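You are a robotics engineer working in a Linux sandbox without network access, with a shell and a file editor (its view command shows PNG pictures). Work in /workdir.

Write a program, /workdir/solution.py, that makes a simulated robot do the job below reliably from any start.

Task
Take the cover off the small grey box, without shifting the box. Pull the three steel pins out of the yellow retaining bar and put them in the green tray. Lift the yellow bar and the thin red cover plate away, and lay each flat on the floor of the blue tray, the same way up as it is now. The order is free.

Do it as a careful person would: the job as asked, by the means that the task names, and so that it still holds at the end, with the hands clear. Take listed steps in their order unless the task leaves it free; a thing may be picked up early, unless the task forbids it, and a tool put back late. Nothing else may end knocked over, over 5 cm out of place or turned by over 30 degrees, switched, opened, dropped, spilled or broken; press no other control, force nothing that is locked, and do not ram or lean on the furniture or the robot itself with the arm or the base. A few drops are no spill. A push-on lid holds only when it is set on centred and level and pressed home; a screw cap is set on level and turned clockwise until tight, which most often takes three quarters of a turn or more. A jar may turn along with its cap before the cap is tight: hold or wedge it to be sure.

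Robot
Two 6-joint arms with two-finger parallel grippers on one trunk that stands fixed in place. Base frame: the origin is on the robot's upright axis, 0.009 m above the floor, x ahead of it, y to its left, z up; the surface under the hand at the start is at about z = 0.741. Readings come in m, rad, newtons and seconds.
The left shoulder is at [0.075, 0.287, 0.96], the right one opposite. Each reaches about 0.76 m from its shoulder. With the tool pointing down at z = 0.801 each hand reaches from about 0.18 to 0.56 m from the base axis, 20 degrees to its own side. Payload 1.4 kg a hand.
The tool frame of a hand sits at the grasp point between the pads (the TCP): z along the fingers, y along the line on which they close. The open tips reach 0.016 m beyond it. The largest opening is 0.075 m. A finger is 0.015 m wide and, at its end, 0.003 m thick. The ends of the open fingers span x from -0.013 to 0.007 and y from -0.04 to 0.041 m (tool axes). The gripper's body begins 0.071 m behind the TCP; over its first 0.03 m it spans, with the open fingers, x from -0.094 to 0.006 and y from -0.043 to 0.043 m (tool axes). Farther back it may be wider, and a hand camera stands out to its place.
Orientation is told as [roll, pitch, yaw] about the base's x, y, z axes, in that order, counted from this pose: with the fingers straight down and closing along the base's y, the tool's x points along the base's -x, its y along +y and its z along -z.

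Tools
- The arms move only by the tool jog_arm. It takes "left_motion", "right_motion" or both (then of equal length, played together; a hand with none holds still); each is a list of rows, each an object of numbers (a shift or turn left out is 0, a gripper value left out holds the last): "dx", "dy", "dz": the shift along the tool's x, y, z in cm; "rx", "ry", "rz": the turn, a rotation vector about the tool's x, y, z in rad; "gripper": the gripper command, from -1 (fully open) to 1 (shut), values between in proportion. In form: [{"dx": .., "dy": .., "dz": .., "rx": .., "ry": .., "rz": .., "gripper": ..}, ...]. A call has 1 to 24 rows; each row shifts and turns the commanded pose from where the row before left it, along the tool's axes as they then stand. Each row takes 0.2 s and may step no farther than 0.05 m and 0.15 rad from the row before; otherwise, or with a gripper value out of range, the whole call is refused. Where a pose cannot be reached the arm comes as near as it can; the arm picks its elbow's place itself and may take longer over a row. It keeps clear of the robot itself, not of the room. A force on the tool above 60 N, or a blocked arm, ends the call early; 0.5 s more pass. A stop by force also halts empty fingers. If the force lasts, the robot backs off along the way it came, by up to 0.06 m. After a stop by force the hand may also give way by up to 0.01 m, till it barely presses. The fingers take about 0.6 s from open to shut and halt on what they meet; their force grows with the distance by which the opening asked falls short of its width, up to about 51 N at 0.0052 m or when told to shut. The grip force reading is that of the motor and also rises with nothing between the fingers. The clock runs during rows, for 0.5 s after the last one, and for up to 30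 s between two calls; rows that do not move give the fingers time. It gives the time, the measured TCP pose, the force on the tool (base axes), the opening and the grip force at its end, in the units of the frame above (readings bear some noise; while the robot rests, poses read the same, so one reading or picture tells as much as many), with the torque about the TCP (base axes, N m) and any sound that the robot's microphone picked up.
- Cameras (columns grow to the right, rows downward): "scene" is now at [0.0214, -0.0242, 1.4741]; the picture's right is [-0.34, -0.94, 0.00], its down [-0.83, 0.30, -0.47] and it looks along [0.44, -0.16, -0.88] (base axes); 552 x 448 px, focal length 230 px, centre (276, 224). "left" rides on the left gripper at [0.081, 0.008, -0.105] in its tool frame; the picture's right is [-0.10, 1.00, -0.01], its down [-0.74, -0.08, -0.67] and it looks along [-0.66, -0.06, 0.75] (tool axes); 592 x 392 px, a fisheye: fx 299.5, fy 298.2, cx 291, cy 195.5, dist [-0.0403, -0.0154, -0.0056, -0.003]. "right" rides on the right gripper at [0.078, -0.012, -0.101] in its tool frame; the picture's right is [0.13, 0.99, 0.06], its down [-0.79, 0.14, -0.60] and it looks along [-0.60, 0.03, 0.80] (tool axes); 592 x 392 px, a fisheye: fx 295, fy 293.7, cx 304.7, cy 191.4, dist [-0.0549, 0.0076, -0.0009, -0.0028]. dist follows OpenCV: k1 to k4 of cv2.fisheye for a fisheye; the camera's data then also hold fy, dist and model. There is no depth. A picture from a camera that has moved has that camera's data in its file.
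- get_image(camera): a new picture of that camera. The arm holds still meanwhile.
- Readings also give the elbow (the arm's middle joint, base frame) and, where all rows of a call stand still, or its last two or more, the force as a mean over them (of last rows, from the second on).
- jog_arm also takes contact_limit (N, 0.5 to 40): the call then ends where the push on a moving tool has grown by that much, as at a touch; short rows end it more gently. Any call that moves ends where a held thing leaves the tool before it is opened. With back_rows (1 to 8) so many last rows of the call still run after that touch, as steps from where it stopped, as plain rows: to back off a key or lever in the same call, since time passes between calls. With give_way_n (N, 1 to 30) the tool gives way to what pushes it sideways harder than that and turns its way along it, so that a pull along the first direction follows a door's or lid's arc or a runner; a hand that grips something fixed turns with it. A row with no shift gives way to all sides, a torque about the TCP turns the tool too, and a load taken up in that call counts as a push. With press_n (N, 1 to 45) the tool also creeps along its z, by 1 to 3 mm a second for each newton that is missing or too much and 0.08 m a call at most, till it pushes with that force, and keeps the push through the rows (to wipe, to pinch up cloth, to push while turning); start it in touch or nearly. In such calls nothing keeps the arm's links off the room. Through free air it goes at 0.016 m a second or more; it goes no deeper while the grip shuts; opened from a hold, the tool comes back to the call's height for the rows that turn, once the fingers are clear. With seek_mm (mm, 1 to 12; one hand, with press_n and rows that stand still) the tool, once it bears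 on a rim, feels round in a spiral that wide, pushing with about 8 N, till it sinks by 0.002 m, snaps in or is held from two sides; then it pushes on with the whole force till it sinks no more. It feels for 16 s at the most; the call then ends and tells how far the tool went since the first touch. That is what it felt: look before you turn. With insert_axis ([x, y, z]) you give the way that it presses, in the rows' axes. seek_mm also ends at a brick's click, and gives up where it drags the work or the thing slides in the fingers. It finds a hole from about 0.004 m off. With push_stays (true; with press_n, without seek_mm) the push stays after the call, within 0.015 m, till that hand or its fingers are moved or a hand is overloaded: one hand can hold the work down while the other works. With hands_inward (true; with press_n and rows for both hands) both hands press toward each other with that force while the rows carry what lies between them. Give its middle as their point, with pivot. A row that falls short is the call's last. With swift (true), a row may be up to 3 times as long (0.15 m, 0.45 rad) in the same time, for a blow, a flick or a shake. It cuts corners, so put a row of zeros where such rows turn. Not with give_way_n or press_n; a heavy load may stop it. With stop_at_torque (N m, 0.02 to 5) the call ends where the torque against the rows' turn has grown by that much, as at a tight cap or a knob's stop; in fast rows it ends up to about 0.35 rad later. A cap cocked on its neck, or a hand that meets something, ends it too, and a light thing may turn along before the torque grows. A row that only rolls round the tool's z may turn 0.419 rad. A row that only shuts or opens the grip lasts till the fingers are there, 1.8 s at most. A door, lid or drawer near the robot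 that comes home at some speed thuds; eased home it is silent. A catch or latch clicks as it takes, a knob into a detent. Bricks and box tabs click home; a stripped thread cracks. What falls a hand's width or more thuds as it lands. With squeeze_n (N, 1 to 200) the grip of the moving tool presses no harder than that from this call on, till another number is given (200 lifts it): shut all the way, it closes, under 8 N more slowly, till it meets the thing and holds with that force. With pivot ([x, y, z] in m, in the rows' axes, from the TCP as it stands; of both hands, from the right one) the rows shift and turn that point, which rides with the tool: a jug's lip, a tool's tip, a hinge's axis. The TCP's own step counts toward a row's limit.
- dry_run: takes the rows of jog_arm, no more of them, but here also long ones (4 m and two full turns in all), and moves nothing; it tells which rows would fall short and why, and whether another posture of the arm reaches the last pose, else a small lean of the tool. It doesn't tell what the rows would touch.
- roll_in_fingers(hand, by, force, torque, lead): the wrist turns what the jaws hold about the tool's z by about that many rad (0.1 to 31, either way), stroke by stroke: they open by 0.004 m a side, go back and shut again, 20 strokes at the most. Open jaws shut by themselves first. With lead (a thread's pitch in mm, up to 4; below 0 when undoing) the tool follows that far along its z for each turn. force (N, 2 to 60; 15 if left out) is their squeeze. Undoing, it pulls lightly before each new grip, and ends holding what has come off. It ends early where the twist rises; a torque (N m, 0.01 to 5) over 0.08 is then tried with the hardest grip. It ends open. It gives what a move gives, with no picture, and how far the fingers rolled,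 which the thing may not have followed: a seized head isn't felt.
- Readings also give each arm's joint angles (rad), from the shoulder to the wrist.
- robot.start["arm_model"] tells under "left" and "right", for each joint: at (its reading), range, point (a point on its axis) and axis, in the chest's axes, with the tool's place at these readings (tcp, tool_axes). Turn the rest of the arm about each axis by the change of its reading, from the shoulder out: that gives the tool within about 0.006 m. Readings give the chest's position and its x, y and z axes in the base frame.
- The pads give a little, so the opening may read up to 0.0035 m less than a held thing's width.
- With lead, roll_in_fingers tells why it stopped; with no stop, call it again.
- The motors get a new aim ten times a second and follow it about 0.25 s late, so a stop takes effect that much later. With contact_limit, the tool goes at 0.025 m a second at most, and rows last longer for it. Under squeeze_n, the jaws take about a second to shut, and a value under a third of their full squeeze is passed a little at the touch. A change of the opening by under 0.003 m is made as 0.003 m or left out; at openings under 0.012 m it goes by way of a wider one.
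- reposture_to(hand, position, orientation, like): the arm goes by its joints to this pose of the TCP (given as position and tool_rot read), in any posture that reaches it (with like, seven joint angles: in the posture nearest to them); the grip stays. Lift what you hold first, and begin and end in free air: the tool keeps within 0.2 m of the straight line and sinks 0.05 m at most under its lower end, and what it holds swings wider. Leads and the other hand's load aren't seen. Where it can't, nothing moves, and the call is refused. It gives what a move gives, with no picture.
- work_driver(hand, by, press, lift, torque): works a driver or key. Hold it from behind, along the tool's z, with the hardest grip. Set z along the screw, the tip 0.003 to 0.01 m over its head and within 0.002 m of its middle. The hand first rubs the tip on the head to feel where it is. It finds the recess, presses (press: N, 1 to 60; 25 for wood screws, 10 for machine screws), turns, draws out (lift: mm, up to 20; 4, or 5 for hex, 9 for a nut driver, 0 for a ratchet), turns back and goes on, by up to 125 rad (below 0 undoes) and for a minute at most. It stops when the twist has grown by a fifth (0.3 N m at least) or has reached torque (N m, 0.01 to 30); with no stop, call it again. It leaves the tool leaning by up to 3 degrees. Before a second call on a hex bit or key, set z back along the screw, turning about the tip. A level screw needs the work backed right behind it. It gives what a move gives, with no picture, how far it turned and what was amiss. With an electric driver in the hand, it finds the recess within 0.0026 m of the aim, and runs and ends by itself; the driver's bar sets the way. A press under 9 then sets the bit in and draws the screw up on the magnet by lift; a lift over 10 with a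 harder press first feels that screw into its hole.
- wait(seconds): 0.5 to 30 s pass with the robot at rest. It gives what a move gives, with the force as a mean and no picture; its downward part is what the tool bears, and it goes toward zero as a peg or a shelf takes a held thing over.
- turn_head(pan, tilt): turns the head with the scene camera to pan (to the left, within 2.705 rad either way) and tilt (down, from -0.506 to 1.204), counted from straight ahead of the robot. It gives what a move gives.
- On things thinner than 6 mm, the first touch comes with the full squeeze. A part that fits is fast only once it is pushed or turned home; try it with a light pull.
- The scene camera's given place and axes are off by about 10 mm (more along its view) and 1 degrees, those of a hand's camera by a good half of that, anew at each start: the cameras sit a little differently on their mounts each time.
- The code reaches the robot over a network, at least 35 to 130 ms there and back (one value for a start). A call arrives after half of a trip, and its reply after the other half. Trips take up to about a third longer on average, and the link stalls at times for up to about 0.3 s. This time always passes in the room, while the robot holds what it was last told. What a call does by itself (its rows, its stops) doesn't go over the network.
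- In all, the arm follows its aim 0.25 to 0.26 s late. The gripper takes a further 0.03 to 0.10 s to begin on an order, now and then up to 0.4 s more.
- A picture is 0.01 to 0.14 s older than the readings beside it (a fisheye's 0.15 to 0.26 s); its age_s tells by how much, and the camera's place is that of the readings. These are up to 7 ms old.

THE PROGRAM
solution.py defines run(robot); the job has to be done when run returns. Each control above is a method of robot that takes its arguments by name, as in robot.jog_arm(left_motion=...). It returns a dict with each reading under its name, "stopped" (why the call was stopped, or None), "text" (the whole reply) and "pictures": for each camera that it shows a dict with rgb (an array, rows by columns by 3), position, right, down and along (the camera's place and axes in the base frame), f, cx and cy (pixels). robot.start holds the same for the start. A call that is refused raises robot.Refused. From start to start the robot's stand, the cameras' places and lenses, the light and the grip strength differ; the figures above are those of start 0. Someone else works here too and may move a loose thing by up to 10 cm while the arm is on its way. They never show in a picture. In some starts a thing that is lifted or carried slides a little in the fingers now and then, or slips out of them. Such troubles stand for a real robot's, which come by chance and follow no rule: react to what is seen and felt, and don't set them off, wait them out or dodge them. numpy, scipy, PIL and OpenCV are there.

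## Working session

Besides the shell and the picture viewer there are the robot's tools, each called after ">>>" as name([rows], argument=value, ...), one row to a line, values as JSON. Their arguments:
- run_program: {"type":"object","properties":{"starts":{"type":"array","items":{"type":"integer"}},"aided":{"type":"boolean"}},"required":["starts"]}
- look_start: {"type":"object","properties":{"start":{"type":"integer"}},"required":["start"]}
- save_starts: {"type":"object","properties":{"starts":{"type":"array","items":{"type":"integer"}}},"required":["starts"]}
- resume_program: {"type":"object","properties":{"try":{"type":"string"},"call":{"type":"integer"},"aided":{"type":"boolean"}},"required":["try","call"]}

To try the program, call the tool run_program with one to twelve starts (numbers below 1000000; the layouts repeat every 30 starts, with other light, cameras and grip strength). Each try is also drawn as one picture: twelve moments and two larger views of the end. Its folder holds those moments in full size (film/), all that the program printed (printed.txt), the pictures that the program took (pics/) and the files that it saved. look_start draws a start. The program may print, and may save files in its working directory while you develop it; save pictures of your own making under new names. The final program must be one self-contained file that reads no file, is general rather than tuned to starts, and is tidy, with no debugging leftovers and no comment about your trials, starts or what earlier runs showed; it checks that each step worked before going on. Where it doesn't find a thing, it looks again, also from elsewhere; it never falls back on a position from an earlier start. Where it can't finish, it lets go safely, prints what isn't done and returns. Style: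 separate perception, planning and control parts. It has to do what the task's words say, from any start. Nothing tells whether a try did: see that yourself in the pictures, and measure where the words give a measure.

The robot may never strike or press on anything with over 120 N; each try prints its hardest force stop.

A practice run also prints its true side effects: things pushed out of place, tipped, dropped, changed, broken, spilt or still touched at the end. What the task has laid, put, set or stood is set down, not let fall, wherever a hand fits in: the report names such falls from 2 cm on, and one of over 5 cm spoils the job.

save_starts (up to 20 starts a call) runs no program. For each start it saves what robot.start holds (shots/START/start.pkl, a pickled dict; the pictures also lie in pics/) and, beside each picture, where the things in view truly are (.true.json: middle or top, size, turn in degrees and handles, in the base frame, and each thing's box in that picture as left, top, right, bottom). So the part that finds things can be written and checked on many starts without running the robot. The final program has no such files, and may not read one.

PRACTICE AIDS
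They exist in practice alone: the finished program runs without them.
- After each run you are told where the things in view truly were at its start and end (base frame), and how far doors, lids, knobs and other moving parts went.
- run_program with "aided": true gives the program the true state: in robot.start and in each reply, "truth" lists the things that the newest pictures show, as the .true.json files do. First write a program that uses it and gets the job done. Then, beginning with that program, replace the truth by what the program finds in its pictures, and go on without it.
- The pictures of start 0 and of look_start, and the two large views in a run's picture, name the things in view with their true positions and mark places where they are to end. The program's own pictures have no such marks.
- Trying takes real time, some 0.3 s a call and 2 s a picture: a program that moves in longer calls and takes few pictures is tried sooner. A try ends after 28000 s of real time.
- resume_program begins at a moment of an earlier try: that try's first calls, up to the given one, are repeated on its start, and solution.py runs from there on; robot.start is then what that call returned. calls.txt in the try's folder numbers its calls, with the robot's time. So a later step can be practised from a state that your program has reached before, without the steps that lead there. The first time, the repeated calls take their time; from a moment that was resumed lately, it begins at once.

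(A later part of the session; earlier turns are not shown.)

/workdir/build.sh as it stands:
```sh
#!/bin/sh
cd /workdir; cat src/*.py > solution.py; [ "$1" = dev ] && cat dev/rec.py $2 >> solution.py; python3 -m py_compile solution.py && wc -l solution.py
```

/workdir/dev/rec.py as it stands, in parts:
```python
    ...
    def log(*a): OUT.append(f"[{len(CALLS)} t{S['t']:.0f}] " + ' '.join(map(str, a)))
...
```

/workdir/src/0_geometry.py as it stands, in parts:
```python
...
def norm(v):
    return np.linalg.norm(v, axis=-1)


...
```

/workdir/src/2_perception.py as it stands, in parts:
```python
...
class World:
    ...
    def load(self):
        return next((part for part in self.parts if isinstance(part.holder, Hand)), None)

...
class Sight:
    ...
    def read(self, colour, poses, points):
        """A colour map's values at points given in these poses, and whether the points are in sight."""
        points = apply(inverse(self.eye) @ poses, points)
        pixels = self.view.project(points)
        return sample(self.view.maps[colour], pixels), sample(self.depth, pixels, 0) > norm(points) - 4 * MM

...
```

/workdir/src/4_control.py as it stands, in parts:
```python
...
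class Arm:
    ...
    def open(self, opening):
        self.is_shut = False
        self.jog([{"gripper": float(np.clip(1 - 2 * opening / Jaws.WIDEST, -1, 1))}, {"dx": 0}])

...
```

```bash
cd /workdir && sed -n 331,670p src/2_perception.py
```

```text
        height = origin(pose)[2] + tray.shape.half[2] - Tray.FLOOR
        if part.shape is PIN:
            return (np.abs(origin(pose)[:2]) < tray.shape.inside).all() and height < PIN.half[2] + 4 * MM
        within = (np.abs(apply(pose, part.shape.rim())[:, :2]) < tray.shape.inside + 3 * MM).all()
        return within and tilt_of(pose) < 4 * DEG and abs(height - part.shape.half[2]) < 3 * MM

    def eye(self, view):
        if view.hand:
            return view.hand.pose @ view.hand.mount
        return nudged(view.given, self.belief.mean[self.head_slot])

    def view_of(self, camera, picture):
        """Prepare a picture; wide open fingers in it also show how the camera sits on its hand."""
        hand = self.hands.get(camera)
        view = View(picture, hand)
        if hand:
            hand.reading = view.given @ inverse(hand.given_mount)
            hand.forget_play()
            if hand.opening > Jaws.WIDEST - MM:
                self.fit(view, [hand])
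            view.hide_own_hand()
        for other in self.hands.values():
            if other is not hand:
                centres, radii = arm_balls(other)
                view.hide_balls(apply(inverse(self.eye(view)), centres), radii)
        return view

    def match(self, view, target, poses, limit):
        """Compare a thing's outline, or that of the hand's own fingers, with the picture."""
        hand, eye, pose = view.hand, poses[view], poses[target]
        shape, colour = (Jaws(Jaws.WIDEST), "dark") if target is hand else (target.shape, target.colour)
        seen_from = origin(inverse(pose) @ eye)
        outline = shape.outline(seen_from, (2 if shape is PIN else 3) * norm(seen_from) / view.focal[0])
        points, outward = apply(pose, outline.points), outline.normals @ axes_of(pose).T
        pixels, ahead, beside = (view.project(apply(inverse(eye) @ pose, outline.points + 1e-5 * direction))
                                 for direction in (0, outline.tangents, outline.normals))
        normals = unit(ahead - pixels)[:, ::-1] * [1, -1]
        scale = dot(beside - pixels, normals) / 1e-5
        normals *= np.sign(scale)[:, None]

        visible = sample(view.hidden, pixels[:, None] + normals[:, None] * [[-3], [3]], 1).max(1) == 0
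        others, rays = [t for t in self.things if target not in (t, hand)], points - origin(eye)
        visible &= free_range(others, origin(eye), unit(rays)) > norm(rays) - 3 * MM
        if not visible.any():
            return None
        points, outward, pixels, normals = points[visible], outward[visible], pixels[visible], normals[visible]

        rows = np.zeros((len(points), len(self.belief.mean)))
        link = target
        while isinstance(link, Thing):
            rows[:, link.slot] = wrench(points, outward, origin(poses[link]), axes_of(poses[link.holder]))
            link = link.holder
        camera_slot = hand.mount_slot if hand else self.head_slot
        rows[:, camera_slot] = -wrench(points, outward, origin(eye), axes_of(poses[hand]))
        for mover, sign in ((link, 1), (hand, -1)):
            if mover and link is not hand:
                effect = sign * wrench(points, outward, origin(poses[mover]))
                rows[:, mover.slot] = effect @ mover.error_model(mover.reading)
        rows *= np.abs(scale[visible, None])
        reach = np.clip(3 * np.sqrt(dot(rows @ self.belief.cov, rows)), 3, limit)
        return Match(rows, *view.find_edges(colour, pixels, normals, reach), outline.edges[visible], pixels)

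    def fit(self, view, targets, limits=(40, 20, 10, 5, 3, 3)):
        """Update the belief from the targets' outlines; tells how well the picture supports each."""
        belief, prior = self.belief, self.belief.mean.copy()
        for limit in limits:
            poses = {body: body.pose for body in [*self.things, *self.hands.values()]}
            poses.update({view: self.eye(view), None: np.eye(4)})
            matches = {t: m for t in targets if (m := self.match(view, t, poses, limit))}
            step = np.zeros_like(prior)
            for width in np.geomspace(limit / 1.5, max(0.7, limit / 8), 4):
                information, pull = np.zeros_like(belief.cov), np.zeros_like(prior)
                for target, m in matches.items():
                    weight = 0.15 if getattr(target, "colour", "") == "grey" else 1
                    more, extra = robust_normal_equations(m, m.offsets - m.rows @ step, width, weight)
                    information += more
                    pull += extra
                cov = belief.sharpened(information)
                step = prior - belief.mean + cov @ (pull + information @ (belief.mean - prior))
            belief.mean += step
        belief.cov = cov
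        return {t: Support(np.mean((m.trust > 0) & (np.abs(m.offsets - m.rows @ step) < 1.5)), len(m.trust))
                for t, m in matches.items()}

    def fit_all(self, view, prior, loosened=None):
        """Fit all things from a prior, leaving out those that do not show; counts the points that agree."""
        self.support, targets = {}, self.things
        while True:
            self.belief.restore(prior)
            if loosened:
                self.belief.loosen(*loosened)
            support = self.fit(view, targets)
            self.support.update(support)
            absent = [t for t in support if self.is_missing(t)]
            if not absent:
                return sum(s.share * s.count for s in support.values())
            targets.remove(min(absent, key=support.get))

    def track(self, view):
        """Follow all things in the picture; where one fits badly, try whether it or the hand has shifted."""
        for thing in self.things:
            self.belief.loosen(thing.slot, SLIDING if thing is self.load else CREEPING)
        prior = self.belief.snapshot()
        best = self.fit_all(view, prior), self.belief.snapshot(), self.support
        least = 0.9 if self.is_missing(self.box) else 0.7  # a shifted thing can drag the whole fit along
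        misfits, astray = [t for t in self.landmarks if self.is_missing(t, least)], upright(10 * MM, 5 * DEG)
        suspects = [(None, view.hand.play_slot, 5 * Hand.PLAY)] if misfits and view.hand else []
        suspects += [(t, t.slot, 3 * SLIDING if t is self.load else astray) for t in misfits]
        if self.is_missing(self.blue, 0.85):  # being nearly square, it may have been found a quarter turn off
            suspects.append((self.blue, self.blue.slot, astray, np.r_[np.zeros(5), np.pi / 2]))
        for thing, *loosened in suspects:
            agreeing = self.fit_all(view, prior, loosened)
            if agreeing > best[0] + 25 and not self.is_missing(thing, 0.7):
                best = agreeing, self.belief.snapshot(), self.support
        self.belief.restore(best[1])
        self.support = best[2]

    def is_missing(self, thing, least=0.4):
        """Whether the thing should have shown in the latest picture, and did not."""
        share, count = self.support.get(thing, UNSEEN)
        return count >= 20 and share < least

    def clarity(self, thing):
        """How clearly the thing showed in the latest picture (1 is enough)."""
        share, count = self.support.get(thing, UNSEEN)
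        return (count >= 30) * share / (0.55 if thing.shape is PIN else 0.65)

    @property
    def seen(self):
        return {thing for thing in self.things if self.clarity(thing) >= 1}

    def patches(self, view, colour, half, height, count=3):
        """Scores and level poses, at this height and within reach, of patches of the colour and half size."""
        cell, cells = 2.5 * MM, 480
        middle = np.array([0.5, 0, height])
        lattice = (np.dstack([*np.indices((cells, cells)), np.full((cells, cells), cells / 2)]) - cells / 2) * cell
        pixels = view.project(apply(inverse(self.eye(view)), lattice + middle))
        seen = 1 - sample(view.hidden, pixels, 1)
        value = sample(view.maps[colour], pixels)
        layers = np.dstack([seen, seen * value, seen * value ** 2])
        long, wide = (2 * half[:2] / cell).round().astype(int)
        found = []
        for yaw in np.arange(0, 180, 5) * DEG:
            turned = sample(layers, (lattice @ turn(Z, yaw).T)[..., 1::-1] / cell + cells / 2, 0)

            def averages(rows, columns):
                sums = cv2.blur(turned, (columns | 1, rows | 1))
                return sums[..., 0], *(sums[..., k] / (sums[..., 0] + 1e-4) for k in (1, 2))

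            share, inner, square = averages(long - 2, wide - 2)
            drops = []
            for axis, size, strip in ((0, long, averages(3, wide)), (1, wide, averages(long, 3))):
                for shift in (size // 2 + 5, -(size // 2 + 5)):
                    outer_share, outer = (np.roll(layer, shift, axis) for layer in strip[:2])
                    drops.append(np.where(outer_share > 0.2, inner - outer, 0))
            score = np.mean(drops, 0) + np.min(drops, 0) - np.sqrt(np.maximum(square - inner ** 2, 0))
            score = np.where(share > 0.5, score, -1)
            peaks = np.argwhere((score == cv2.dilate(score, np.ones((15, 15)))) & (score > LEAST_CONTRAST[colour] / 2))
            found += [(score[i, j], frame(turn(Z, yaw) @ lattice[i, j] + middle, turn(Z, yaw))) for i, j in peaks]
        best = []
        for score, pose in sorted(found, key=lambda entry: -entry[0]):
            apart = all(norm(origin(pose - other)) > 0.03 for _, other in best)
            if len(best) < count and apart and in_work_area(origin(pose)):
                best.append((score, pose))
        return best

    def find_level(self, view, thing, foot):
        """Search the whole picture for a coloured thing that stands level at this height."""
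        before, sigma, found = self.belief.snapshot(), upright(25 * MM, 6 * DEG), []
        for score, pose in self.patches(view, thing.colour, thing.shape.half, foot + thing.shape.half[2]):
            thing.put(pose if pose[:3, 0] @ thing.last_pose[:3, 0] > 0 else half_turned(pose, Z), sigma)
            share, count = self.fit(view, [thing], (12, 6, 3, 3)).get(thing, UNSEEN)
            if count >= 12 and share >= 0.55:
                found.append((score * share, thing.pose))
            self.belief.restore(before)
        thing.put(max(found, key=lambda entry: entry[0])[1] if found else None, sigma)

    def find_stack(self, view):
        """Find the top of the stack, and expect the rest of it underneath."""
        top, *rest = self.stack
        self.find_level(view, top, sum(2 * thing.shape.half[2] for thing in rest))
        for above, thing in zip(self.stack, rest if top.known else []):
            thing.put(raised(above.pose, -above.shape.half[2] - thing.shape.half[2]), upright(3 * MM, 2 * DEG))
            shared = np.eye(len(self.belief.mean))
            shared[thing.slot, top.slot] = np.eye(6)
            self.belief.cov = shared @ self.belief.cov @ shared.T


def find_steel(view, bare):
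    """Steel has no colour of its own: map what stands out, and mask what is too black or too colourful."""
    off_table = view.maps["grey"] - np.median(view.maps["grey"][bare], 0)
    off_surroundings = view.maps["grey"] - np.log(cv2.medianBlur(np.uint8(view.rgb), 45) + np.float32(15))
    odd = np.minimum(*(np.abs(off.mean(2)) + 5 * off.std(2) for off in (off_table, off_surroundings)))
    foreign = np.uint8(bare & ((off_table.max(2) < -0.8) | (off_table.std(2) > 0.12)))
    foreign = cv2.dilate(cv2.erode(foreign, np.ones((4, 4))), np.ones((15, 15)))
    return cv2.GaussianBlur(np.minimum(odd, 0.3), (0, 0), 1), foreign > 0


class Sight:
    """A picture, kept with where it was taken and how far it sees past the known things."""

    def __init__(self, world, view, sought):
        self.view, self.eye, self.colour = view, world.eye(view), sought.colour
        rays = view.rays() @ axes_of(self.eye).T
        depth, margin = free_range(world.things, origin(self.eye), rays) * (view.hidden == 0), 3
        if sought.shape is PIN:
            low = origin(self.eye)[2] + depth * rays[..., 2] < 6 * MM
            view.maps["steel"], foreign = find_steel(view, bare=depth > 1)
            self.colour, depth, margin = "steel", depth * low * ~foreign, 7
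        self.depth = cv2.erode(np.float32(depth), np.ones((margin, margin)))

    def eye_in(self, poses):
        return origin(inverse(poses) @ self.eye)

    def read(self, colour, poses, points):
        """A colour map's values at points given in these poses, and whether the points are in sight."""
        points = apply(inverse(self.eye) @ poses, points)
        pixels = self.view.project(points)
        return sample(self.view.maps[colour], pixels), sample(self.depth, pixels, 0) > norm(points) - 4 * MM

    def score(self, shape, poses, reach):
        """How clearly the shape's outline shows at each pose; zero where it would be hidden."""
        points, normals = shape.sketch(self.eye_in(poses))

        def step_in(colour):
            outer, seen = self.read(colour, poses, points + reach * normals)
            return self.read(colour, poses, points - reach * normals)[0] - outer, seen

        step, seen = step_in(self.colour)
        if shape is PIN:
            step = (step + np.abs(step_in("grey")[0]).max(-1)) / 2
        marks = seen * (np.tanh(0.4 * step / LEAST_CONTRAST[self.colour]) - 0.35)
        if shape is not PIN:
            return marks.mean(1)
        ends, sides = marks[:, :2], marks[:, 2:].reshape(len(poses), 2, -1).mean(2)
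        return (ends.mean(1) + sides.sum(1)) / 3 - np.ptp(sides, axis=1) / 4  # shade has no ends and one side

    def bar_marks(self, pose):
        """Positive if the bar's pockets or its seam show as this pose has them, negative if it is rolled over."""
        facing = unit(self.eye_in(pose))
        if abs(pose[2, 2]) > 0.5:
            spots = grid(PIN_SEATS[:, 0], MM * np.array([-2, 0, 2]), [np.sign(facing[2]) * BAR.half[2]])
            beside = spots - np.where(spots * X > 0, 18 * MM, -18 * MM) * X
            (pocket, land), seen = self.read("dark", pose, np.array([spots, beside]))
            return facing[2] ** 3 * np.mean(seen.all(0) * (pocket - land - 0.2))
        heights = BAR_SEAM + MM * np.arange(-3, 4)
        spots = grid(MM * np.arange(-60, 61, 4), [np.sign(facing[1]) * BAR.half[1]], [*heights, *-heights])
        dark, seen = self.read("dark", pose, spots.reshape(-1, 2 * len(heights), 3))
        profiles = np.mean(dark * seen.all(1)[:, None], 0).reshape(2, -1)
        seam, mirrored = (profiles[:, 2:-2] - np.maximum(profiles[:, :-4], profiles[:, 4:])).max(1)
        return facing[1] ** 2 * (seam - mirrored)


class Search:
    """Finds a part in whatever pose it has fallen, by trying many poses against several sights."""

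    def __init__(self, world, part, sights):
        self.world, self.part, self.shape, self.sights = world, part, part.shape, sights
        self.random = np.random.default_rng(0)

    def score(self, poses, reach):
        batches = np.array_split(poses, len(poses) // 20000 + 1)
        return np.concatenate([np.mean([s.score(self.shape, b, reach) for s in self.sights], 0) for b in batches])

    def likely_places(self, near):
        """The points round a place that show most of the part's colour."""
        places = near * (X + Y) + MM * self.random.uniform([-120, -120, 0], [120, 120, 80], (300, 400, 3))
        votes = 0
        for sight in self.sights:
            value, seen = sight.read(sight.colour, np.eye(4), places)
            votes += seen * np.tanh(0.25 * (value - np.median(value)) / LEAST_CONTRAST[sight.colour])
        return np.repeat(places.reshape(-1, 3)[np.argsort(-votes, None)[:1500]], 10, 0)

    def refine(self, poses, level):
        """Let ever fewer of the best poses creep to better ones; gives the winner's score and pose."""
        half = self.shape.half
        scale = [1, 1, 0, 0, 0, 1 / half.max()] if level else [1, 1, 1, *(half @ half - half ** 2) ** -0.5]
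        counts = (300, 200, 120, 80, 50, 30, 20, 10, 4, 1)
        for count, reach in zip(counts, np.geomspace(min(5 * MM, 0.4 * half[1]), 1.2 * MM, len(counts))):
            poses = poses[np.argsort(-self.score(poses, reach))[:count]]
            for _ in range(2):
                size = count, max(20, 1000 // count), 6
                changes = reach * self.random.normal(size=size) * self.random.uniform(0, 1.5, size) * scale
                changes[:, 0] = 0
                tried = nudged(poses[:, None], changes) if level else poses[:, None] @ nudged(np.eye(4), changes)
                scores = self.score(tried.reshape(-1, 4, 4), reach).reshape(count, -1)
                poses = tried[np.arange(count), scores.argmax(1)]
        return scores.max(), poses[0]

    def right_way_up(self, pose):
        """The outline fits either way up: the bar has marks, and a fallen plate faces away from the box."""
        if self.shape is BAR:
            evidence = sum(sight.bar_marks(pose) for sight in self.sights)
        else:
            evidence = pose[:3, 2] @ (Z + 0.4 * unit(origin(pose) - origin(self.world.box.pose)))
        return pose if evidence > 0 else half_turned(pose, X)

    def locate(self, near):
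        """The best pose near a place, its spread, and how surely it is the part (1 is enough)."""
        places = self.likely_places(near)
        roll, pitch, yaw = self.random.uniform(-1, 1, (3, len(places)))
        axes = turn(Z, np.pi * yaw) @ turn(X, np.pi / 2 * (roll > -0.5) * (self.shape is not PLATE))
        heights = self.world.ground(places) + np.abs(axes[:, 2]) @ self.shape.half
        score, pose = self.refine(raised(frame(places * (X + Y), axes), heights), level=True)
        sigma = upright(2 * MM, 2 * DEG) + anyhow(0.5 * MM, 0.3 * DEG)
        if self.shape is PIN:
            return pose, sigma, score / 0.23
        axes = turn(Z, np.pi * yaw) @ turn(Y, 1.6 * pitch ** 3) @ turn(X, 1.6 * roll ** 3)
        leaning_score, leaning = self.refine(frame(places, axes), level=False)
        flat_height = self.world.ground(apply(leaning, self.shape.rim())).min() + self.shape.half.min()
        if score < 0.85 * leaning_score and origin(leaning)[2] > flat_height + 2.5 * MM:
            score, pose, sigma = leaning_score, leaning, anyhow(2 * MM, 3 * DEG)
        elif norm(origin(leaning - pose)) < 10 * MM:
            score = max(score, leaning_score)
        return self.right_way_up(pose), sigma, score / 0.15


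def hand_balls(hand, opening):
    """Centres (tool frame) and radii of balls that stand for the fingers, the gripper and its camera."""
    fingers = []
    for z in (14.8, 8, 0, -10, -22, -36, -52, -68):
        thickness = np.interp(z, [-55, -13, 14.8], [25, 7.5, 2.5])
        back, front = -3.4 - 0.88 * (14.8 - z), min(8.7, 7.1 + 0.3 * (14.8 - z))
        sides = opening / 2 / MM + np.array([0, thickness])
        fingers.append(grid([back, front], [*sides, *-sides], [z], [0]))
    body = grid([-75, -45, -15], [-45, -15, 15, 45], [-90], [26])
    camera = (origin(hand.mount) - 10 * MM * axes_of(hand.mount)[:, 2]) / MM
    bracket = np.linspace([*camera, 28], [-20, 0, -140, 16], 4)
    balls = np.vstack([*fingers, body, bracket, [[-44, 0, -135, 40], [-44, 0, -175, 44]]]) * MM
    return balls[:, :3], balls[:, 3]


def arm_balls(hand):
    """Balls round the whole arm as it now stands."""
    joints = hand.kinematics.forward(hand.kinematics.solve(hand.reading))[1]
    links = np.linspace(joints[1:-1], joints[2:], 9).reshape(-1, 3)
    centres, radii = hand_balls(hand, hand.opening)
    return np.vstack([links, apply(hand.pose, centres)]), np.r_[np.full(len(links), 0.045), radii + 6 * MM]
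```

```bash
cd /workdir && ./build.sh && cp solution.py /tmp/clean_v3.py && rm -rf src_bak4 && cp -r src src_bak4 && grep -n -i -E "truth|open\(|pickle|debug" solution.py | grep -v "arm.open\|def open"; tail -8 solution.py
```

```text
1796 solution.py


def run(robot):
    job = Job(robot)
    try:
        job.work()
    finally:
        job.finish()
```

>>> run_program(starts=[7200,7201,7202,7203,7204,7205,7206,7207,7208,7209])

```text
start 7200: the program ran to its end; ended at 303 s after 193 calls; force stops 0; side effects: none; picture: runs/033_start7200/film.png
truly, at the start (base frame, m): dowel pin middle [0.485, 0.026, 0.827], turned -129.0 degrees; pass tray top [0.348, 0.063, 0.745], turned -39.0 degrees; dowel pin middle [0.415, -0.061, 0.827], turned -129.0 degrees; dowel pin holder middle [0.45, -0.018, 0.813], turned -129.0 degrees; workpiece tray top [0.575, -0.117, 0.745], turned -129.0 degrees; blank plate middle [0.45, -0.018, 0.803], turned -129.0 degrees; controller module middle [0.45, -0.018, 0.771], turned -39.0 degrees; pass tray middle [0.348, 0.063, 0.753], turned -39.0 degrees; cap screw middle [0.586, 0.215, 0.748], turned -123.0 degrees; workpiece tray middle [0.575, -0.117, 0.748], turned -129.0 degrees
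truly, at the end (base frame, m): dowel pin middle [0.369, 0.089, 0.763], turned -130.0 degrees; pass tray top [0.348, 0.063, 0.745], turned -39.0 degrees; dowel pin middle [0.337, 0.008, 0.763], turned -158.0 degrees; dowel pin middle [0.335, 0.044, 0.763], turned -129.0 degrees; dowel pin holder middle [0.573, -0.121, 0.753], turned -174.0 degrees; workpiece tray top [0.575, -0.117, 0.745], turned -129.0 degrees; blank plate middle [0.571, -0.068, 0.747], turned -129.0 degrees; controller module middle [0.45, -0.018, 0.771], turned -39.0 degrees; pass tray middle [0.348, 0.063, 0.753], turned -39.0 degrees; cap screw middle [0.586, 0.215, 0.748], turned -123.0 degrees
Done: the pins are in the green tray, and the bar and the plate lie flat in the blue tray.

start 7201: the program ran to its end; ended at 291 s after 178 calls; force stops 0; side effects: none; picture: runs/033_start7201/film.png
truly, at the start (base frame, m): dowel pin middle [0.515, 0.025, 0.827], turned -93.0 degrees; pass tray top [0.383, -0.024, 0.745], turned -3.0 degrees; dowel pin middle [0.513, -0.031, 0.827], turned -93.0 degrees; dowel pin middle [0.51, -0.087, 0.827], turned -93.0 degrees; dowel pin holder middle [0.513, -0.031, 0.813], turned -93.0 degrees; workpiece tray top [0.672, -0.039, 0.745], turned -93.0 degrees; blank plate middle [0.513, -0.031, 0.803], turned -93.0 degrees; controller module middle [0.513, -0.031, 0.771], turned -3.0 degrees; pass tray middle [0.383, -0.024, 0.754], turned -3.0 degrees; cap screw middle [0.468, 0.123, 0.748], turned -124.0 degrees; workpiece tray middle [0.672, -0.039, 0.748], turned -93.0 degrees
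truly, at the end (base frame, m): dowel pin middle [0.385, 0.009, 0.763], turned -95.0 degrees; pass tray top [0.383, -0.024, 0.745], turned -3.0 degrees; dowel pin middle [0.358, -0.069, 0.763], turned -91.0 degrees; dowel pin middle [0.384, -0.048, 0.763], turned -92.0 degrees; dowel pin holder middle [0.673, -0.046, 0.753], turned -138.0 degrees; workpiece tray top [0.672, -0.039, 0.745], turned -93.0 degrees; blank plate middle [0.644, -0.01, 0.747], turned -123.0 degrees; controller module middle [0.513, -0.031, 0.771], turned -3.0 degrees; cap screw middle [0.468, 0.123, 0.748], turned -124.0 degrees; pass tray middle [0.383, -0.024, 0.754], turned -3.0 degrees
Done: the pins are in the green tray, and the bar and the plate lie flat in the blue tray.

start 7202: the program ran to its end; ended at 375 s after 244 calls; force stops 0; side effects: none; picture: runs/033_start7202/film.png
truly, at the start (base frame, m): dowel pin middle [0.559, 0.078, 0.837], turned -131.0 degrees; pass tray top [0.424, 0.12, 0.755], turned -41.0 degrees; dowel pin middle [0.523, 0.035, 0.837], turned -131.0 degrees; dowel pin holder middle [0.523, 0.035, 0.823], turned -131.0 degrees; workpiece tray top [0.644, -0.069, 0.755], turned -131.0 degrees; blank plate middle [0.523, 0.035, 0.813], turned -131.0 degrees; controller module middle [0.523, 0.035, 0.781], turned -41.0 degrees; pass tray middle [0.424, 0.12, 0.763], turned -41.0 degrees; workpiece tray middle [0.644, -0.069, 0.758], turned -131.0 degrees; cap screw middle [0.648, 0.291, 0.758], turned -88.0 degrees
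truly, at the end (base frame, m): dowel pin middle [0.454, 0.14, 0.773], turned -131.0 degrees; pass tray top [0.424, 0.12, 0.755], turned -41.0 degrees; dowel pin middle [0.417, 0.137, 0.773], turned -101.0 degrees; dowel pin middle [0.409, 0.102, 0.773], turned -131.0 degrees; dowel pin holder middle [0.64, -0.072, 0.763], turned -176.0 degrees; workpiece tray top [0.644, -0.069, 0.755], turned -131.0 degrees; blank plate middle [0.636, -0.127, 0.757], turned -41.0 degrees; controller module middle [0.523, 0.035, 0.781], turned -41.0 degrees; pass tray middle [0.424, 0.12, 0.763], turned -41.0 degrees; cap screw middle [0.648, 0.291, 0.758], turned -88.0 degrees
Trouble: stopped in row 24 (right hand): the held thing left the tool; the commanded pose is now the measured one
Done: the pins are in the green tray, and the bar and the plate lie flat in the blue tray.
Not checked: the plate slipped out on the way, and its two faces look alike.

start 7203: the program ran to its end; ended at 306 s after 198 calls; force stops 0; side effects: none; picture: runs/033_start7203/film.png
truly, at the start (base frame, m): pass tray top [0.405, 0.025, 0.748], turned -49.0 degrees; dowel pin middle [0.447, -0.11, 0.83], turned -139.0 degrees; dowel pin holder middle [0.49, -0.074, 0.816], turned -139.0 degrees; workpiece tray top [0.594, -0.195, 0.748], turned -139.0 degrees; blank plate middle [0.49, -0.074, 0.806], turned -139.0 degrees; controller module middle [0.49, -0.074, 0.774], turned -49.0 degrees; pass tray middle [0.405, 0.025, 0.757], turned -49.0 degrees; cap screw middle [0.593, 0.157, 0.752], turned -111.0 degrees; workpiece tray middle [0.594, -0.195, 0.751], turned -139.0 degrees
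truly, at the end (base frame, m): dowel pin middle [0.433, 0.04, 0.766], turned -137.0 degrees; pass tray top [0.405, 0.025, 0.748], turned -49.0 degrees; dowel pin middle [0.401, 0.052, 0.766], turned -139.0 degrees; dowel pin middle [0.388, 0.01, 0.766], turned -138.0 degrees; dowel pin holder middle [0.595, -0.193, 0.756], turned -179.0 degrees; workpiece tray top [0.594, -0.195, 0.748], turned -139.0 degrees; blank plate middle [0.59, -0.246, 0.75], turned -139.0 degrees; controller module middle [0.49, -0.074, 0.774], turned -49.0 degrees; workpiece tray middle [0.594, -0.195, 0.751], turned -139.0 degrees; pass tray middle [0.405, 0.025, 0.757], turned -49.0 degrees; cap screw middle [0.593, 0.157, 0.752], turned -111.0 degrees
Done: the pins are in the green tray, and the bar and the plate lie flat in the blue tray.

start 7204: the program ran to its end; ended at 318 s after 210 calls; force stops 0; side effects: none; picture: runs/033_start7204/film.png
truly, at the start (base frame, m): dowel pin middle [0.527, 0.034, 0.83], turned -129.0 degrees; pass tray top [0.39, 0.073, 0.748], turned -39.0 degrees; dowel pin middle [0.491, -0.009, 0.83], turned -129.0 degrees; dowel pin holder middle [0.491, -0.009, 0.816], turned -129.0 degrees; workpiece tray top [0.616, -0.11, 0.748], turned -129.0 degrees; blank plate middle [0.491, -0.009, 0.806], turned -129.0 degrees; controller module middle [0.491, -0.009, 0.774], turned -39.0 degrees; pass tray middle [0.39, 0.073, 0.757], turned -39.0 degrees; workpiece tray middle [0.616, -0.11, 0.751], turned -129.0 degrees
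truly, at the end (base frame, m): dowel pin middle [0.411, 0.096, 0.766], turned -130.0 degrees; pass tray top [0.391, 0.073, 0.748], turned -39.0 degrees; dowel pin middle [0.347, 0.045, 0.766], turned -130.0 degrees; dowel pin middle [0.377, 0.054, 0.766], turned -129.0 degrees; dowel pin holder middle [0.612, -0.114, 0.756], turned -174.0 degrees; workpiece tray top [0.616, -0.11, 0.748], turned -129.0 degrees; blank plate middle [0.611, -0.06, 0.75], turned -129.0 degrees; controller module middle [0.491, -0.009, 0.774], turned -39.0 degrees; pass tray middle [0.391, 0.073, 0.757], turned -39.0 degrees; cap screw middle [0.609, 0.254, 0.751], turned -95.0 degrees
Done: the pins are in the green tray, and the bar and the plate lie flat in the blue tray.

start 7205: the program ran to its end; ended at 399 s after 257 calls; force stops 0; side effects: none; picture: runs/033_start7205/film.png
truly, at the start (base frame, m): pass tray top [0.388, 0.102, 0.749], turned -42.0 degrees; dowel pin middle [0.485, 0.016, 0.831], turned -132.0 degrees; dowel pin middle [0.448, -0.026, 0.831], turned -132.0 degrees; dowel pin holder middle [0.485, 0.016, 0.817], turned -132.0 degrees; workpiece tray top [0.604, -0.09, 0.749], turned -132.0 degrees; blank plate middle [0.485, 0.016, 0.807], turned -132.0 degrees; controller module middle [0.485, 0.016, 0.775], turned -42.0 degrees; pass tray middle [0.388, 0.102, 0.757], turned -42.0 degrees; cap screw middle [0.562, 0.263, 0.752], turned -163.0 degrees; workpiece tray middle [0.604, -0.09, 0.752], turned -132.0 degrees
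truly, at the end (base frame, m): dowel pin middle [0.402, 0.12, 0.767], turned -132.0 degrees; pass tray top [0.388, 0.102, 0.749], turned -42.0 degrees; dowel pin middle [0.372, 0.052, 0.767], turned -136.0 degrees; dowel pin middle [0.362, 0.087, 0.767], turned -131.0 degrees; dowel pin holder middle [0.605, -0.093, 0.757], turned -177.0 degrees; workpiece tray top [0.604, -0.09, 0.749], turned -132.0 degrees; blank plate middle [0.605, -0.144, 0.751], turned -147.0 degrees; controller module middle [0.483, 0.018, 0.775], turned -43.0 degrees; pass tray middle [0.388, 0.102, 0.757], turned -42.0 degrees; cap screw middle [0.562, 0.263, 0.752], turned -163.0 degrees
Trouble: stopped in row 6 (right hand): the held thing left the tool; the commanded pose is now the measured one
Trouble: the fingers have no good hold on the red plate
Done: the pins are in the green tray, and the bar and the plate lie flat in the blue tray.
Not checked: the plate slipped out on the way, and its two faces look alike.

start 7206: the program ran to its end; ended at 327 s after 203 calls; force stops 0; side effects: none; picture: runs/033_start7206/film.png
truly, at the start (base frame, m): dowel pin middle [0.517, -0.009, 0.833], turned -139.0 degrees; pass tray top [0.389, 0.051, 0.751], turned -49.0 degrees; dowel pin middle [0.433, -0.083, 0.833], turned -139.0 degrees; dowel pin holder middle [0.475, -0.046, 0.819], turned -139.0 degrees; workpiece tray top [0.581, -0.167, 0.751], turned -139.0 degrees; blank plate middle [0.475, -0.046, 0.809], turned -139.0 degrees; controller module middle [0.475, -0.046, 0.777], turned -49.0 degrees; pass tray middle [0.389, 0.051, 0.759], turned -49.0 degrees; cap screw middle [0.595, 0.121, 0.754], turned -114.0 degrees; workpiece tray middle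 [0.581, -0.167, 0.754], turned -139.0 degrees
truly, at the end (base frame, m): dowel pin middle [0.415, 0.072, 0.769], turned -139.0 degrees; pass tray top [0.389, 0.051, 0.751], turned -49.0 degrees; dowel pin middle [0.371, 0.001, 0.769], turned -168.0 degrees; dowel pin middle [0.373, 0.036, 0.769], turned -138.0 degrees; dowel pin holder middle [0.584, -0.165, 0.759], turned -179.0 degrees; workpiece tray top [0.581, -0.167, 0.751], turned -139.0 degrees; blank plate middle [0.578, -0.217, 0.753], turned -154.0 degrees; controller module middle [0.475, -0.046, 0.777], turned -49.0 degrees; pass tray middle [0.389, 0.051, 0.759], turned -49.0 degrees; workpiece tray middle [0.581, -0.167, 0.754], turned -139.0 degrees
Trouble: stopped in row 12 (right hand): the held thing left the tool; the commanded pose is now the measured one
Done: the pins are in the green tray, and the bar and the plate lie flat in the blue tray.
Not checked: the plate slipped out on the way, and its two faces look alike.

start 7207: the program ran to its end; ended at 305 s after 199 calls; force stops 0; side effects: none; picture: runs/033_start7207/film.png
truly, at the start (base frame, m): dowel pin middle [0.541, 0.029, 0.834], turned -134.0 degrees; pass tray top [0.409, 0.079, 0.752], turned -44.0 degrees; dowel pin holder middle [0.502, -0.011, 0.82], turned -134.0 degrees; workpiece tray top [0.617, -0.123, 0.752], turned -134.0 degrees; blank plate middle [0.502, -0.011, 0.81], turned -134.0 degrees; controller module middle [0.502, -0.011, 0.778], turned -44.0 degrees; pass tray middle [0.409, 0.079, 0.76], turned -44.0 degrees; cap screw middle [0.629, 0.177, 0.755], turned 172.0 degrees; workpiece tray middle [0.617, -0.123, 0.755], turned -134.0 degrees
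truly, at the end (base frame, m): dowel pin middle [0.426, 0.097, 0.77], turned -134.0 degrees; pass tray top [0.409, 0.079, 0.752], turned -44.0 degrees; dowel pin middle [0.391, 0.029, 0.77], turned -135.0 degrees; dowel pin middle [0.382, 0.064, 0.77], turned -133.0 degrees; dowel pin holder middle [0.614, -0.125, 0.76], turned -179.0 degrees; workpiece tray top [0.617, -0.123, 0.752], turned -134.0 degrees; blank plate middle [0.617, -0.073, 0.754], turned -134.0 degrees; controller module middle [0.502, -0.011, 0.778], turned -44.0 degrees; pass tray middle [0.409, 0.079, 0.76], turned -44.0 degrees
Done: the pins are in the green tray, and the bar and the plate lie flat in the blue tray.

start 7208: the program ran to its end; ended at 310 s after 194 calls; force stops 0; side effects: none; picture: runs/033_start7208/film.png
truly, at the start (base frame, m): dowel pin middle [0.518, -0.041, 0.831], turned -140.0 degrees; pass tray top [0.392, 0.024, 0.749], turned -50.0 degrees; dowel pin middle [0.474, -0.076, 0.831], turned -140.0 degrees; dowel pin middle [0.431, -0.112, 0.831], turned -140.0 degrees; dowel pin holder middle [0.474, -0.076, 0.817], turned -140.0 degrees; workpiece tray top [0.576, -0.2, 0.749], turned -140.0 degrees; blank plate middle [0.474, -0.076, 0.807], turned -140.0 degrees; controller module middle [0.474, -0.076, 0.775], turned -50.0 degrees; pass tray middle [0.392, 0.024, 0.757], turned -50.0 degrees; workpiece tray middle [0.576, -0.2, 0.752], turned -140.0 degrees
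truly, at the end (base frame, m): dowel pin middle [0.421, 0.038, 0.767], turned -141.0 degrees; pass tray top [0.392, 0.024, 0.749], turned -50.0 degrees; dowel pin middle [0.382, 0.046, 0.767], turned -140.0 degrees; dowel pin middle [0.373, 0.009, 0.767], turned -141.0 degrees; dowel pin holder middle [0.579, -0.198, 0.757], turned 180.0 degrees; workpiece tray top [0.576, -0.2, 0.749], turned -140.0 degrees; blank plate middle [0.572, -0.25, 0.751], turned -140.0 degrees; controller module middle [0.474, -0.076, 0.775], turned -50.0 degrees; workpiece tray middle [0.576, -0.2, 0.752], turned -140.0 degrees; pass tray middle [0.392, 0.024, 0.757], turned -50.0 degrees
Done: the pins are in the green tray, and the bar and the plate lie flat in the blue tray.

start 7209: the program ran to its end; ended at 319 s after 197 calls; force stops 0; side effects: none; picture: runs/033_start7209/film.png
truly, at the start (base frame, m): pass tray top [0.406, 0.051, 0.76], turned -50.0 degrees; dowel pin middle [0.49, -0.049, 0.842], turned -140.0 degrees; dowel pin middle [0.447, -0.085, 0.842], turned -140.0 degrees; dowel pin holder middle [0.49, -0.049, 0.828], turned -140.0 degrees; workpiece tray top [0.593, -0.171, 0.76], turned -140.0 degrees; blank plate middle [0.49, -0.049, 0.818], turned -140.0 degrees; controller module middle [0.49, -0.049, 0.786], turned -50.0 degrees; pass tray middle [0.406, 0.051, 0.768], turned -50.0 degrees; cap screw middle [0.549, 0.147, 0.763], turned -89.0 degrees; workpiece tray middle [0.593, -0.171, 0.763], turned -140.0 degrees
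truly, at the end (base frame, m): dowel pin middle [0.427, 0.069, 0.778], turned -140.0 degrees; pass tray top [0.406, 0.051, 0.76], turned -50.0 degrees; dowel pin middle [0.355, 0.038, 0.778], turned -140.0 degrees; dowel pin middle [0.389, 0.035, 0.778], turned -140.0 degrees; dowel pin holder middle [0.593, -0.167, 0.768], turned -180.0 degrees; workpiece tray top [0.593, -0.171, 0.76], turned -140.0 degrees; blank plate middle [0.589, -0.222, 0.762], turned -140.0 degrees; controller module middle [0.49, -0.049, 0.786], turned -50.0 degrees; pass tray middle [0.406, 0.051, 0.768], turned -50.0 degrees; cap screw middle [0.549, 0.147, 0.763], turned -89.0 degrees; workpiece tray middle [0.593, -0.171, 0.763], turned -140.0 degrees
Done: the pins are in the green tray, and the bar and the plate lie flat in the blue tray.
```

View /workdir/runs/033_start7205/film.png

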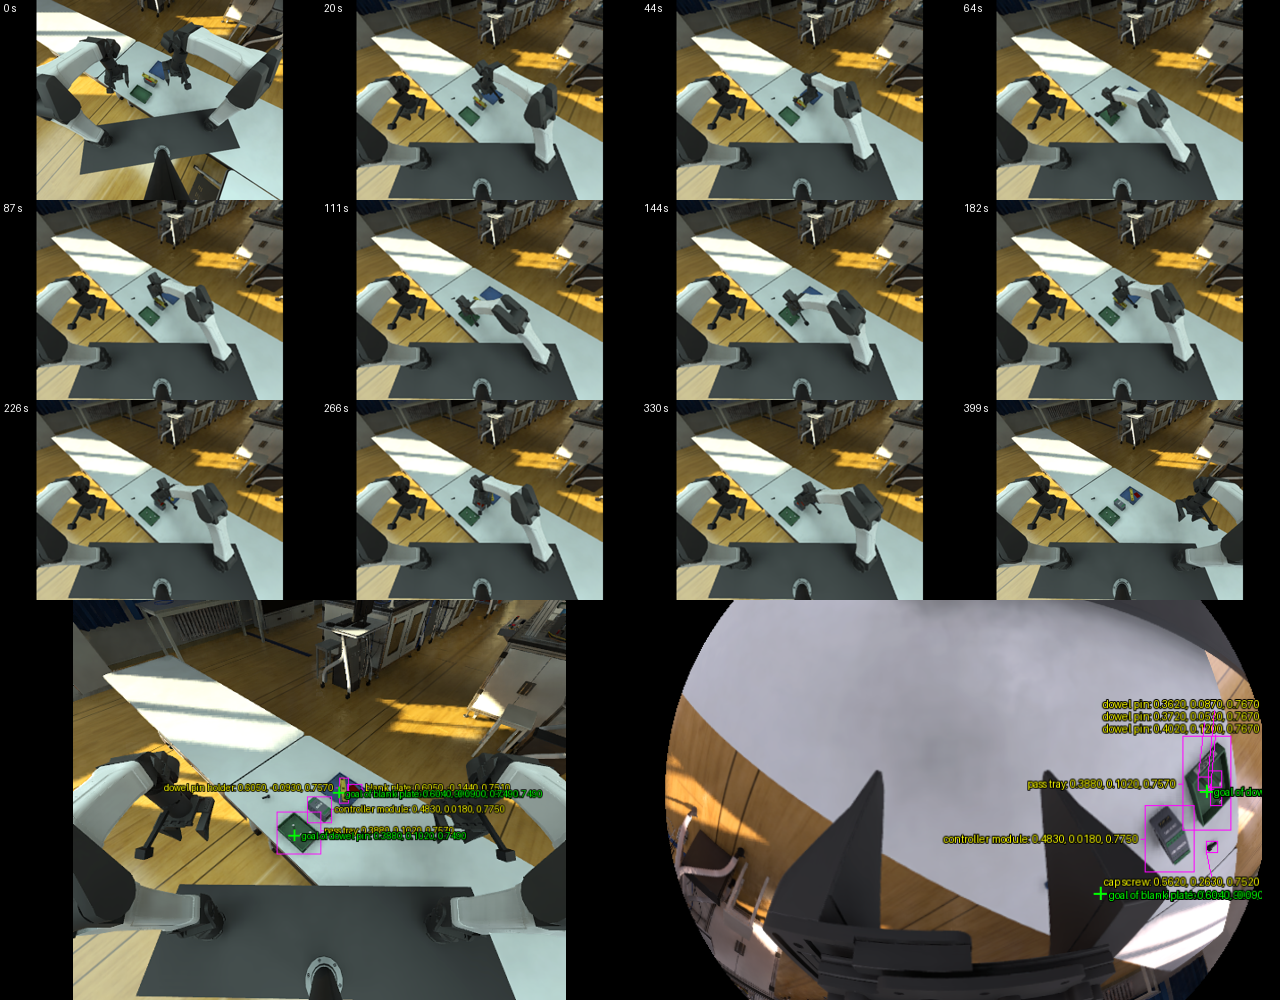

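```bash
cd /workdir && ls runs/033_start7205 runs/033_start7205/pics | head -150 | tr '\n' ' '; echo; grep -n -v "wait" runs/033_start7205/calls.txt | tail -75 | cut -c1-150; cat dev/boxshift.py
```

```text
runs/033_start7205: calls.txt film film.png pics printed.txt solution.py  runs/033_start7205/pics: 000_left.json 000_left.png 000_right.json 000_right.png 000_scene.json 000_scene.png 010_scene.json 010_scene.png 014_right.json 014_right.png 018_right.json 018_right.png 021_right.json 021_right.png 027_right.json 027_right.png 030_right.json 030_right.png 033_right.json 033_right.png 036_right.json 036_right.png 040_right.json 040_right.png 044_right.json 044_right.png 047_right.json 047_right.png 053_right.json 053_right.png 060_right.json 060_right.png 064_right.json 064_right.png 070_right.json 070_right.png 072_right.json 072_right.png 076_right.json 076_right.png 080_right.json 080_right.png 086_right.json 086_right.png 091_right.json 091_right.png 097_right.json 097_right.png 102_right.json 102_right.png 106_right.json 106_right.png 109_right.json 109_right.png 113_right.json 113_right.png 117_right.json 117_right.png 121_right.json 121_right.png 125_right.json 125_right.png 132_right.json 132_right.png 137_right.json 137_right.png 141_right.json 141_right.png 144_right.json 144_right.png 147_right.json 147_right.png 150_right.json 150_right.png 155_right.json 155_right.png 163_right.json 163_right.png 166_right.json 166_right.png 172_right.json 172_right.png 176_right.json 176_right.png 180_right.json 180_right.png 187_right.json 187_right.png 190_right.json 190_right.png 193_right.json 193_right.png 203_right.json 203_right.png 206_right.json 206_right.png 210_right.json 210_right.png 213_right.json 213_right.png 217_right.json 217_right.png 220_right.json 220_right.png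 224_right.json 224_right.png 230_right.json 230_right.png 232_right.json 232_right.png 242_right.json 242_right.png 245_right.json 245_right.png 250_right.json 250_right.png 255_right.json 255_right.png 265_right.json 265_right.png 267_right.json 267_right.png 270_right.json 270_right.png 276_right.json 276_right.png 279_right.json 279_right.png 282_right.json 282_right.png 287_right.json 287_right.png 290_right.json 290_right.png 294_right.json 294_right.png 
148:148 226.1 s jog_arm
150:150 227.2 s get_image
151:151 229.2 s jog_arm
153:153 232.0 s jog_arm
155:155 234.9 s jog_arm
157:157 236.0 s get_image
158:158 238.8 s jog_arm
159:159 238.8 s get_image
160:160 240.9 s jog_arm
162:162 242.0 s get_image
163:163 245.2 s jog_arm
164:164 246.0 s reposture_to
165:165 247.1 s jog_arm
166:166 250.1 s jog_arm
168:168 252.5 s jog_arm
169:169 256.1 s jog_arm
171:171 257.2 s get_image
172:172 261.2 s jog_arm
174:174 262.3 s get_image
175:175 266.4 s jog_arm
177:177 267.5 s get_image
178:178 275.2 s jog_arm
180:180 276.3 s get_image
181:181 280.4 s jog_arm
183:183 281.5 s get_image
184:184 285.2 s jog_arm
186:186 286.3 s get_image
187:187 290.5 s jog_arm
188:188 294.3 s jog_arm
190:190 295.4 s get_image
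191:191 297.5 s jog_arm
193:193 300.7 s jog_arm
195:195 301.8 s get_image
196:196 304.3 s jog_arm
197:197 304.4 s get_image
198:198 305.9 s jog_arm
199:199 308.8 s jog_arm
201:201 311.1 s jog_arm
202:202 313.2 s jog_arm
204:204 317.0 s jog_arm
206:206 318.1 s get_image
207:207 322.0 s jog_arm
209:209 323.1 s get_image
210:210 325.9 s jog_arm
211:211 329.2 s jog_arm
213:213 330.3 s get_image
214:214 333.1 s jog_arm
216:216 336.3 s jog_arm
218:218 337.4 s get_image
219:219 340.1 s jog_arm
221:221 342.9 s jog_arm
223:223 345.7 s jog_arm
225:225 348.5 s jog_arm
227:227 349.6 s get_image
228:228 353.1 s jog_arm
229:229 353.1 s get_image
230:230 356.1 s jog_arm
232:232 357.2 s get_image
233:233 363.0 s jog_arm
234:234 366.0 s jog_arm
237:237 368.1 s get_image
238:238 370.6 s jog_arm
240:240 371.8 s get_image
241:241 373.9 s jog_arm
243:243 375.0 s get_image
244:244 376.1 s jog_arm
245:245 379.1 s jog_arm
247:247 381.3 s jog_arm
248:248 381.3 s get_image
249:249 384.7 s jog_arm
251:251 385.8 s get_image
252:252 390.4 s jog_arm
254:254 391.5 s get_image
255:255 397.2 s jog_arm
256:256 398.3 s jog_arm
import sys,pickle,glob,os,numpy as np
A=[];nsh=0;deep=0;retry=0
for d in sorted(glob.glob('/workdir/runs/*')):
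    if not os.path.exists(d+'/log.pkl') or os.path.basename(d)<sys.argv[1]: continue
    pr=open(d+'/printed.txt').read()
    if 'DROP pin' in pr or 'MOVE' in pr: continue
    st,C,L=pickle.load(open(d+'/log.pkl','rb'))
    B=[t for c in C for t in c[2].get('truth',[]) if t['name']=='controller module']
    if not B: continue
    s=np.linalg.norm(np.subtract(B[-1]['centre'],B[0]['centre']))*1e3
    dp=sum(1 for n,k,r in C if 'squeeze_n' in k and 0.042<r['right_opening']<0.05)
    A.append((round(s,1),B[-1]['yaw']-B[0]['yaw'],dp,pr.count('hold on the red')+pr.count('round the red')+pr.count('row 3 '),os.path.basename(d),'inj' if 'DROP' in pr else ''))
print(len(A),'deep',sum(a[2] for a in A),'retries',np.bincount([a[3] for a in A]))
for a in sorted(A)[::-1]:
    if a[0]>1.2 or a[2]: print(*a)
```

```bash
cd /workdir && OMP_NUM_THREADS=1 python3 dev/boxshift.py 015 | head -50; cat > dev/boxwhen.py <<'E'
import sys,pickle,glob,os,re,numpy as np
for d in sorted(glob.glob('/workdir/runs/*')):
    if not os.path.exists(d+'/log.pkl') or os.path.basename(d)<sys.argv[1] or os.path.basename(d)[:3]=='030': continue
    pr=open(d+'/printed.txt').read()
    if 'DROP pin' in pr or 'MOVE' in pr: continue
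    st,C,L=pickle.load(open(d+'/log.pkl','rb'))
    lg=open(d+'/log.txt').read().splitlines()
    prev=None
    for i,(n,k,r) in enumerate(C,1):
        b=[t for t in r.get('truth',[]) if t['name']=='controller module']
        if not b: continue
        if prev is not None and np.linalg.norm(np.subtract(b[0]['centre'],prev[1]['centre']))>0.0018:
            sh=[l for l in lg if 'SHUT' in l and prev[0]<=int(l[1:].split()[0])<=i]
            print(os.path.basename(d),prev[0],i,(np.subtract(b[0]['centre'],prev[1]['centre'])*1e3).round(),b[0]['yaw']-prev[1]['yaw'],'shutcall' if 'squeeze_n' in k else '',sh)
        prev=i,b[0]
E
OMP_NUM_THREADS=1 python3 dev/boxwhen.py 015 | cut -c1-250
```

```text
95 deep 8 retries [70 11  6  1  4  0  2  0  0  0  0  0  0  1]
157.4 -47.0 0 6 030_start174 inj
93.4 -21.0 0 3 030_start171 inj
55.2 1.0 0 4 016_start29 
40.8 -8.0 0 0 030_start170 inj
34.0 -18.0 0 13 030_start175 inj
22.0 8.0 0 4 030_start172 inj
7.0 1.0 0 2 030_start173 inj
5.0 -4.0 0 1 031_start174 inj
2.8 1.0 0 2 031_start177 inj
2.8 0.0 0 0 026_start148 
2.2 0.0 1 4 025_start138 
2.2 -1.0 0 0 026_start151 
2.2 -1.0 0 0 026_start149 
2.0 1.0 1 2 032_start180 inj
2.0 0.0 1 1 032_start181 inj
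2.0 -1.0 0 0 031_start176 inj
1.4 0.0 0 0 022_start73 inj
1.4 0.0 0 0 022_start71 inj
1.0 0.0 1 1 017_start39 inj
0.0 1.0 2 2 016_start20 
0.0 0.0 2 4 031_start175 inj
016_start29 864 865 [38. 40.  0.] 1.0  []
026_start148 151 152 [2. 2. 0.] 0.0  []
026_start149 245 246 [ 1. -2.  0.] -1.0 shutcall ['[246 t375] SHUT 15 [-1.7 -0.3 -0.  -0.2 -0.3 -0. ] [-1.4 -0.2 -0.3 -0.  -0.2  0.1] 0.0393']
026_start151 126 127 [0. 2. 0.] -1.0  []
031_start174 200 201 [-2.  1.  0.] 0.0 shutcall ['[201 t335] SHUT 15 [-0.1  1.2  0.  -0.   0.3  0.3] [-0.   1.3  0.3  0.1  0.3  0.3] 0.0391']
031_start177 229 230 [-1.  2.  0.] 1.0  []
032_start181 460 461 [-2.  0.  1.] 0.0 shutcall ['[461 t769] SHUT 15 [-0.8  0.8 -0.1  0.2 -0.1 -0.2] [-0.1 -1.4 -0.3 -0.3 -0.1 -0.2] 0.0391']
```

```bash
cd /workdir && python3 - <<'E'
import glob,cv2,numpy as np
fs=sorted(glob.glob('runs/033_start7205/pics/*_right.png'))
fs=fs[-25:-5]
ims=[]
for f in fs:
    im=cv2.imread(f)[60:330,150:470]; cv2.putText(im,f[-13:-10],(5,14),0,.5,(255,255,0),1); ims.append(im)
cv2.imwrite('v/b7205.png',np.vstack([np.hstack(ims[i:i+5]) for i in range(0,20,5)]))
E
```

```text
(no output)
```

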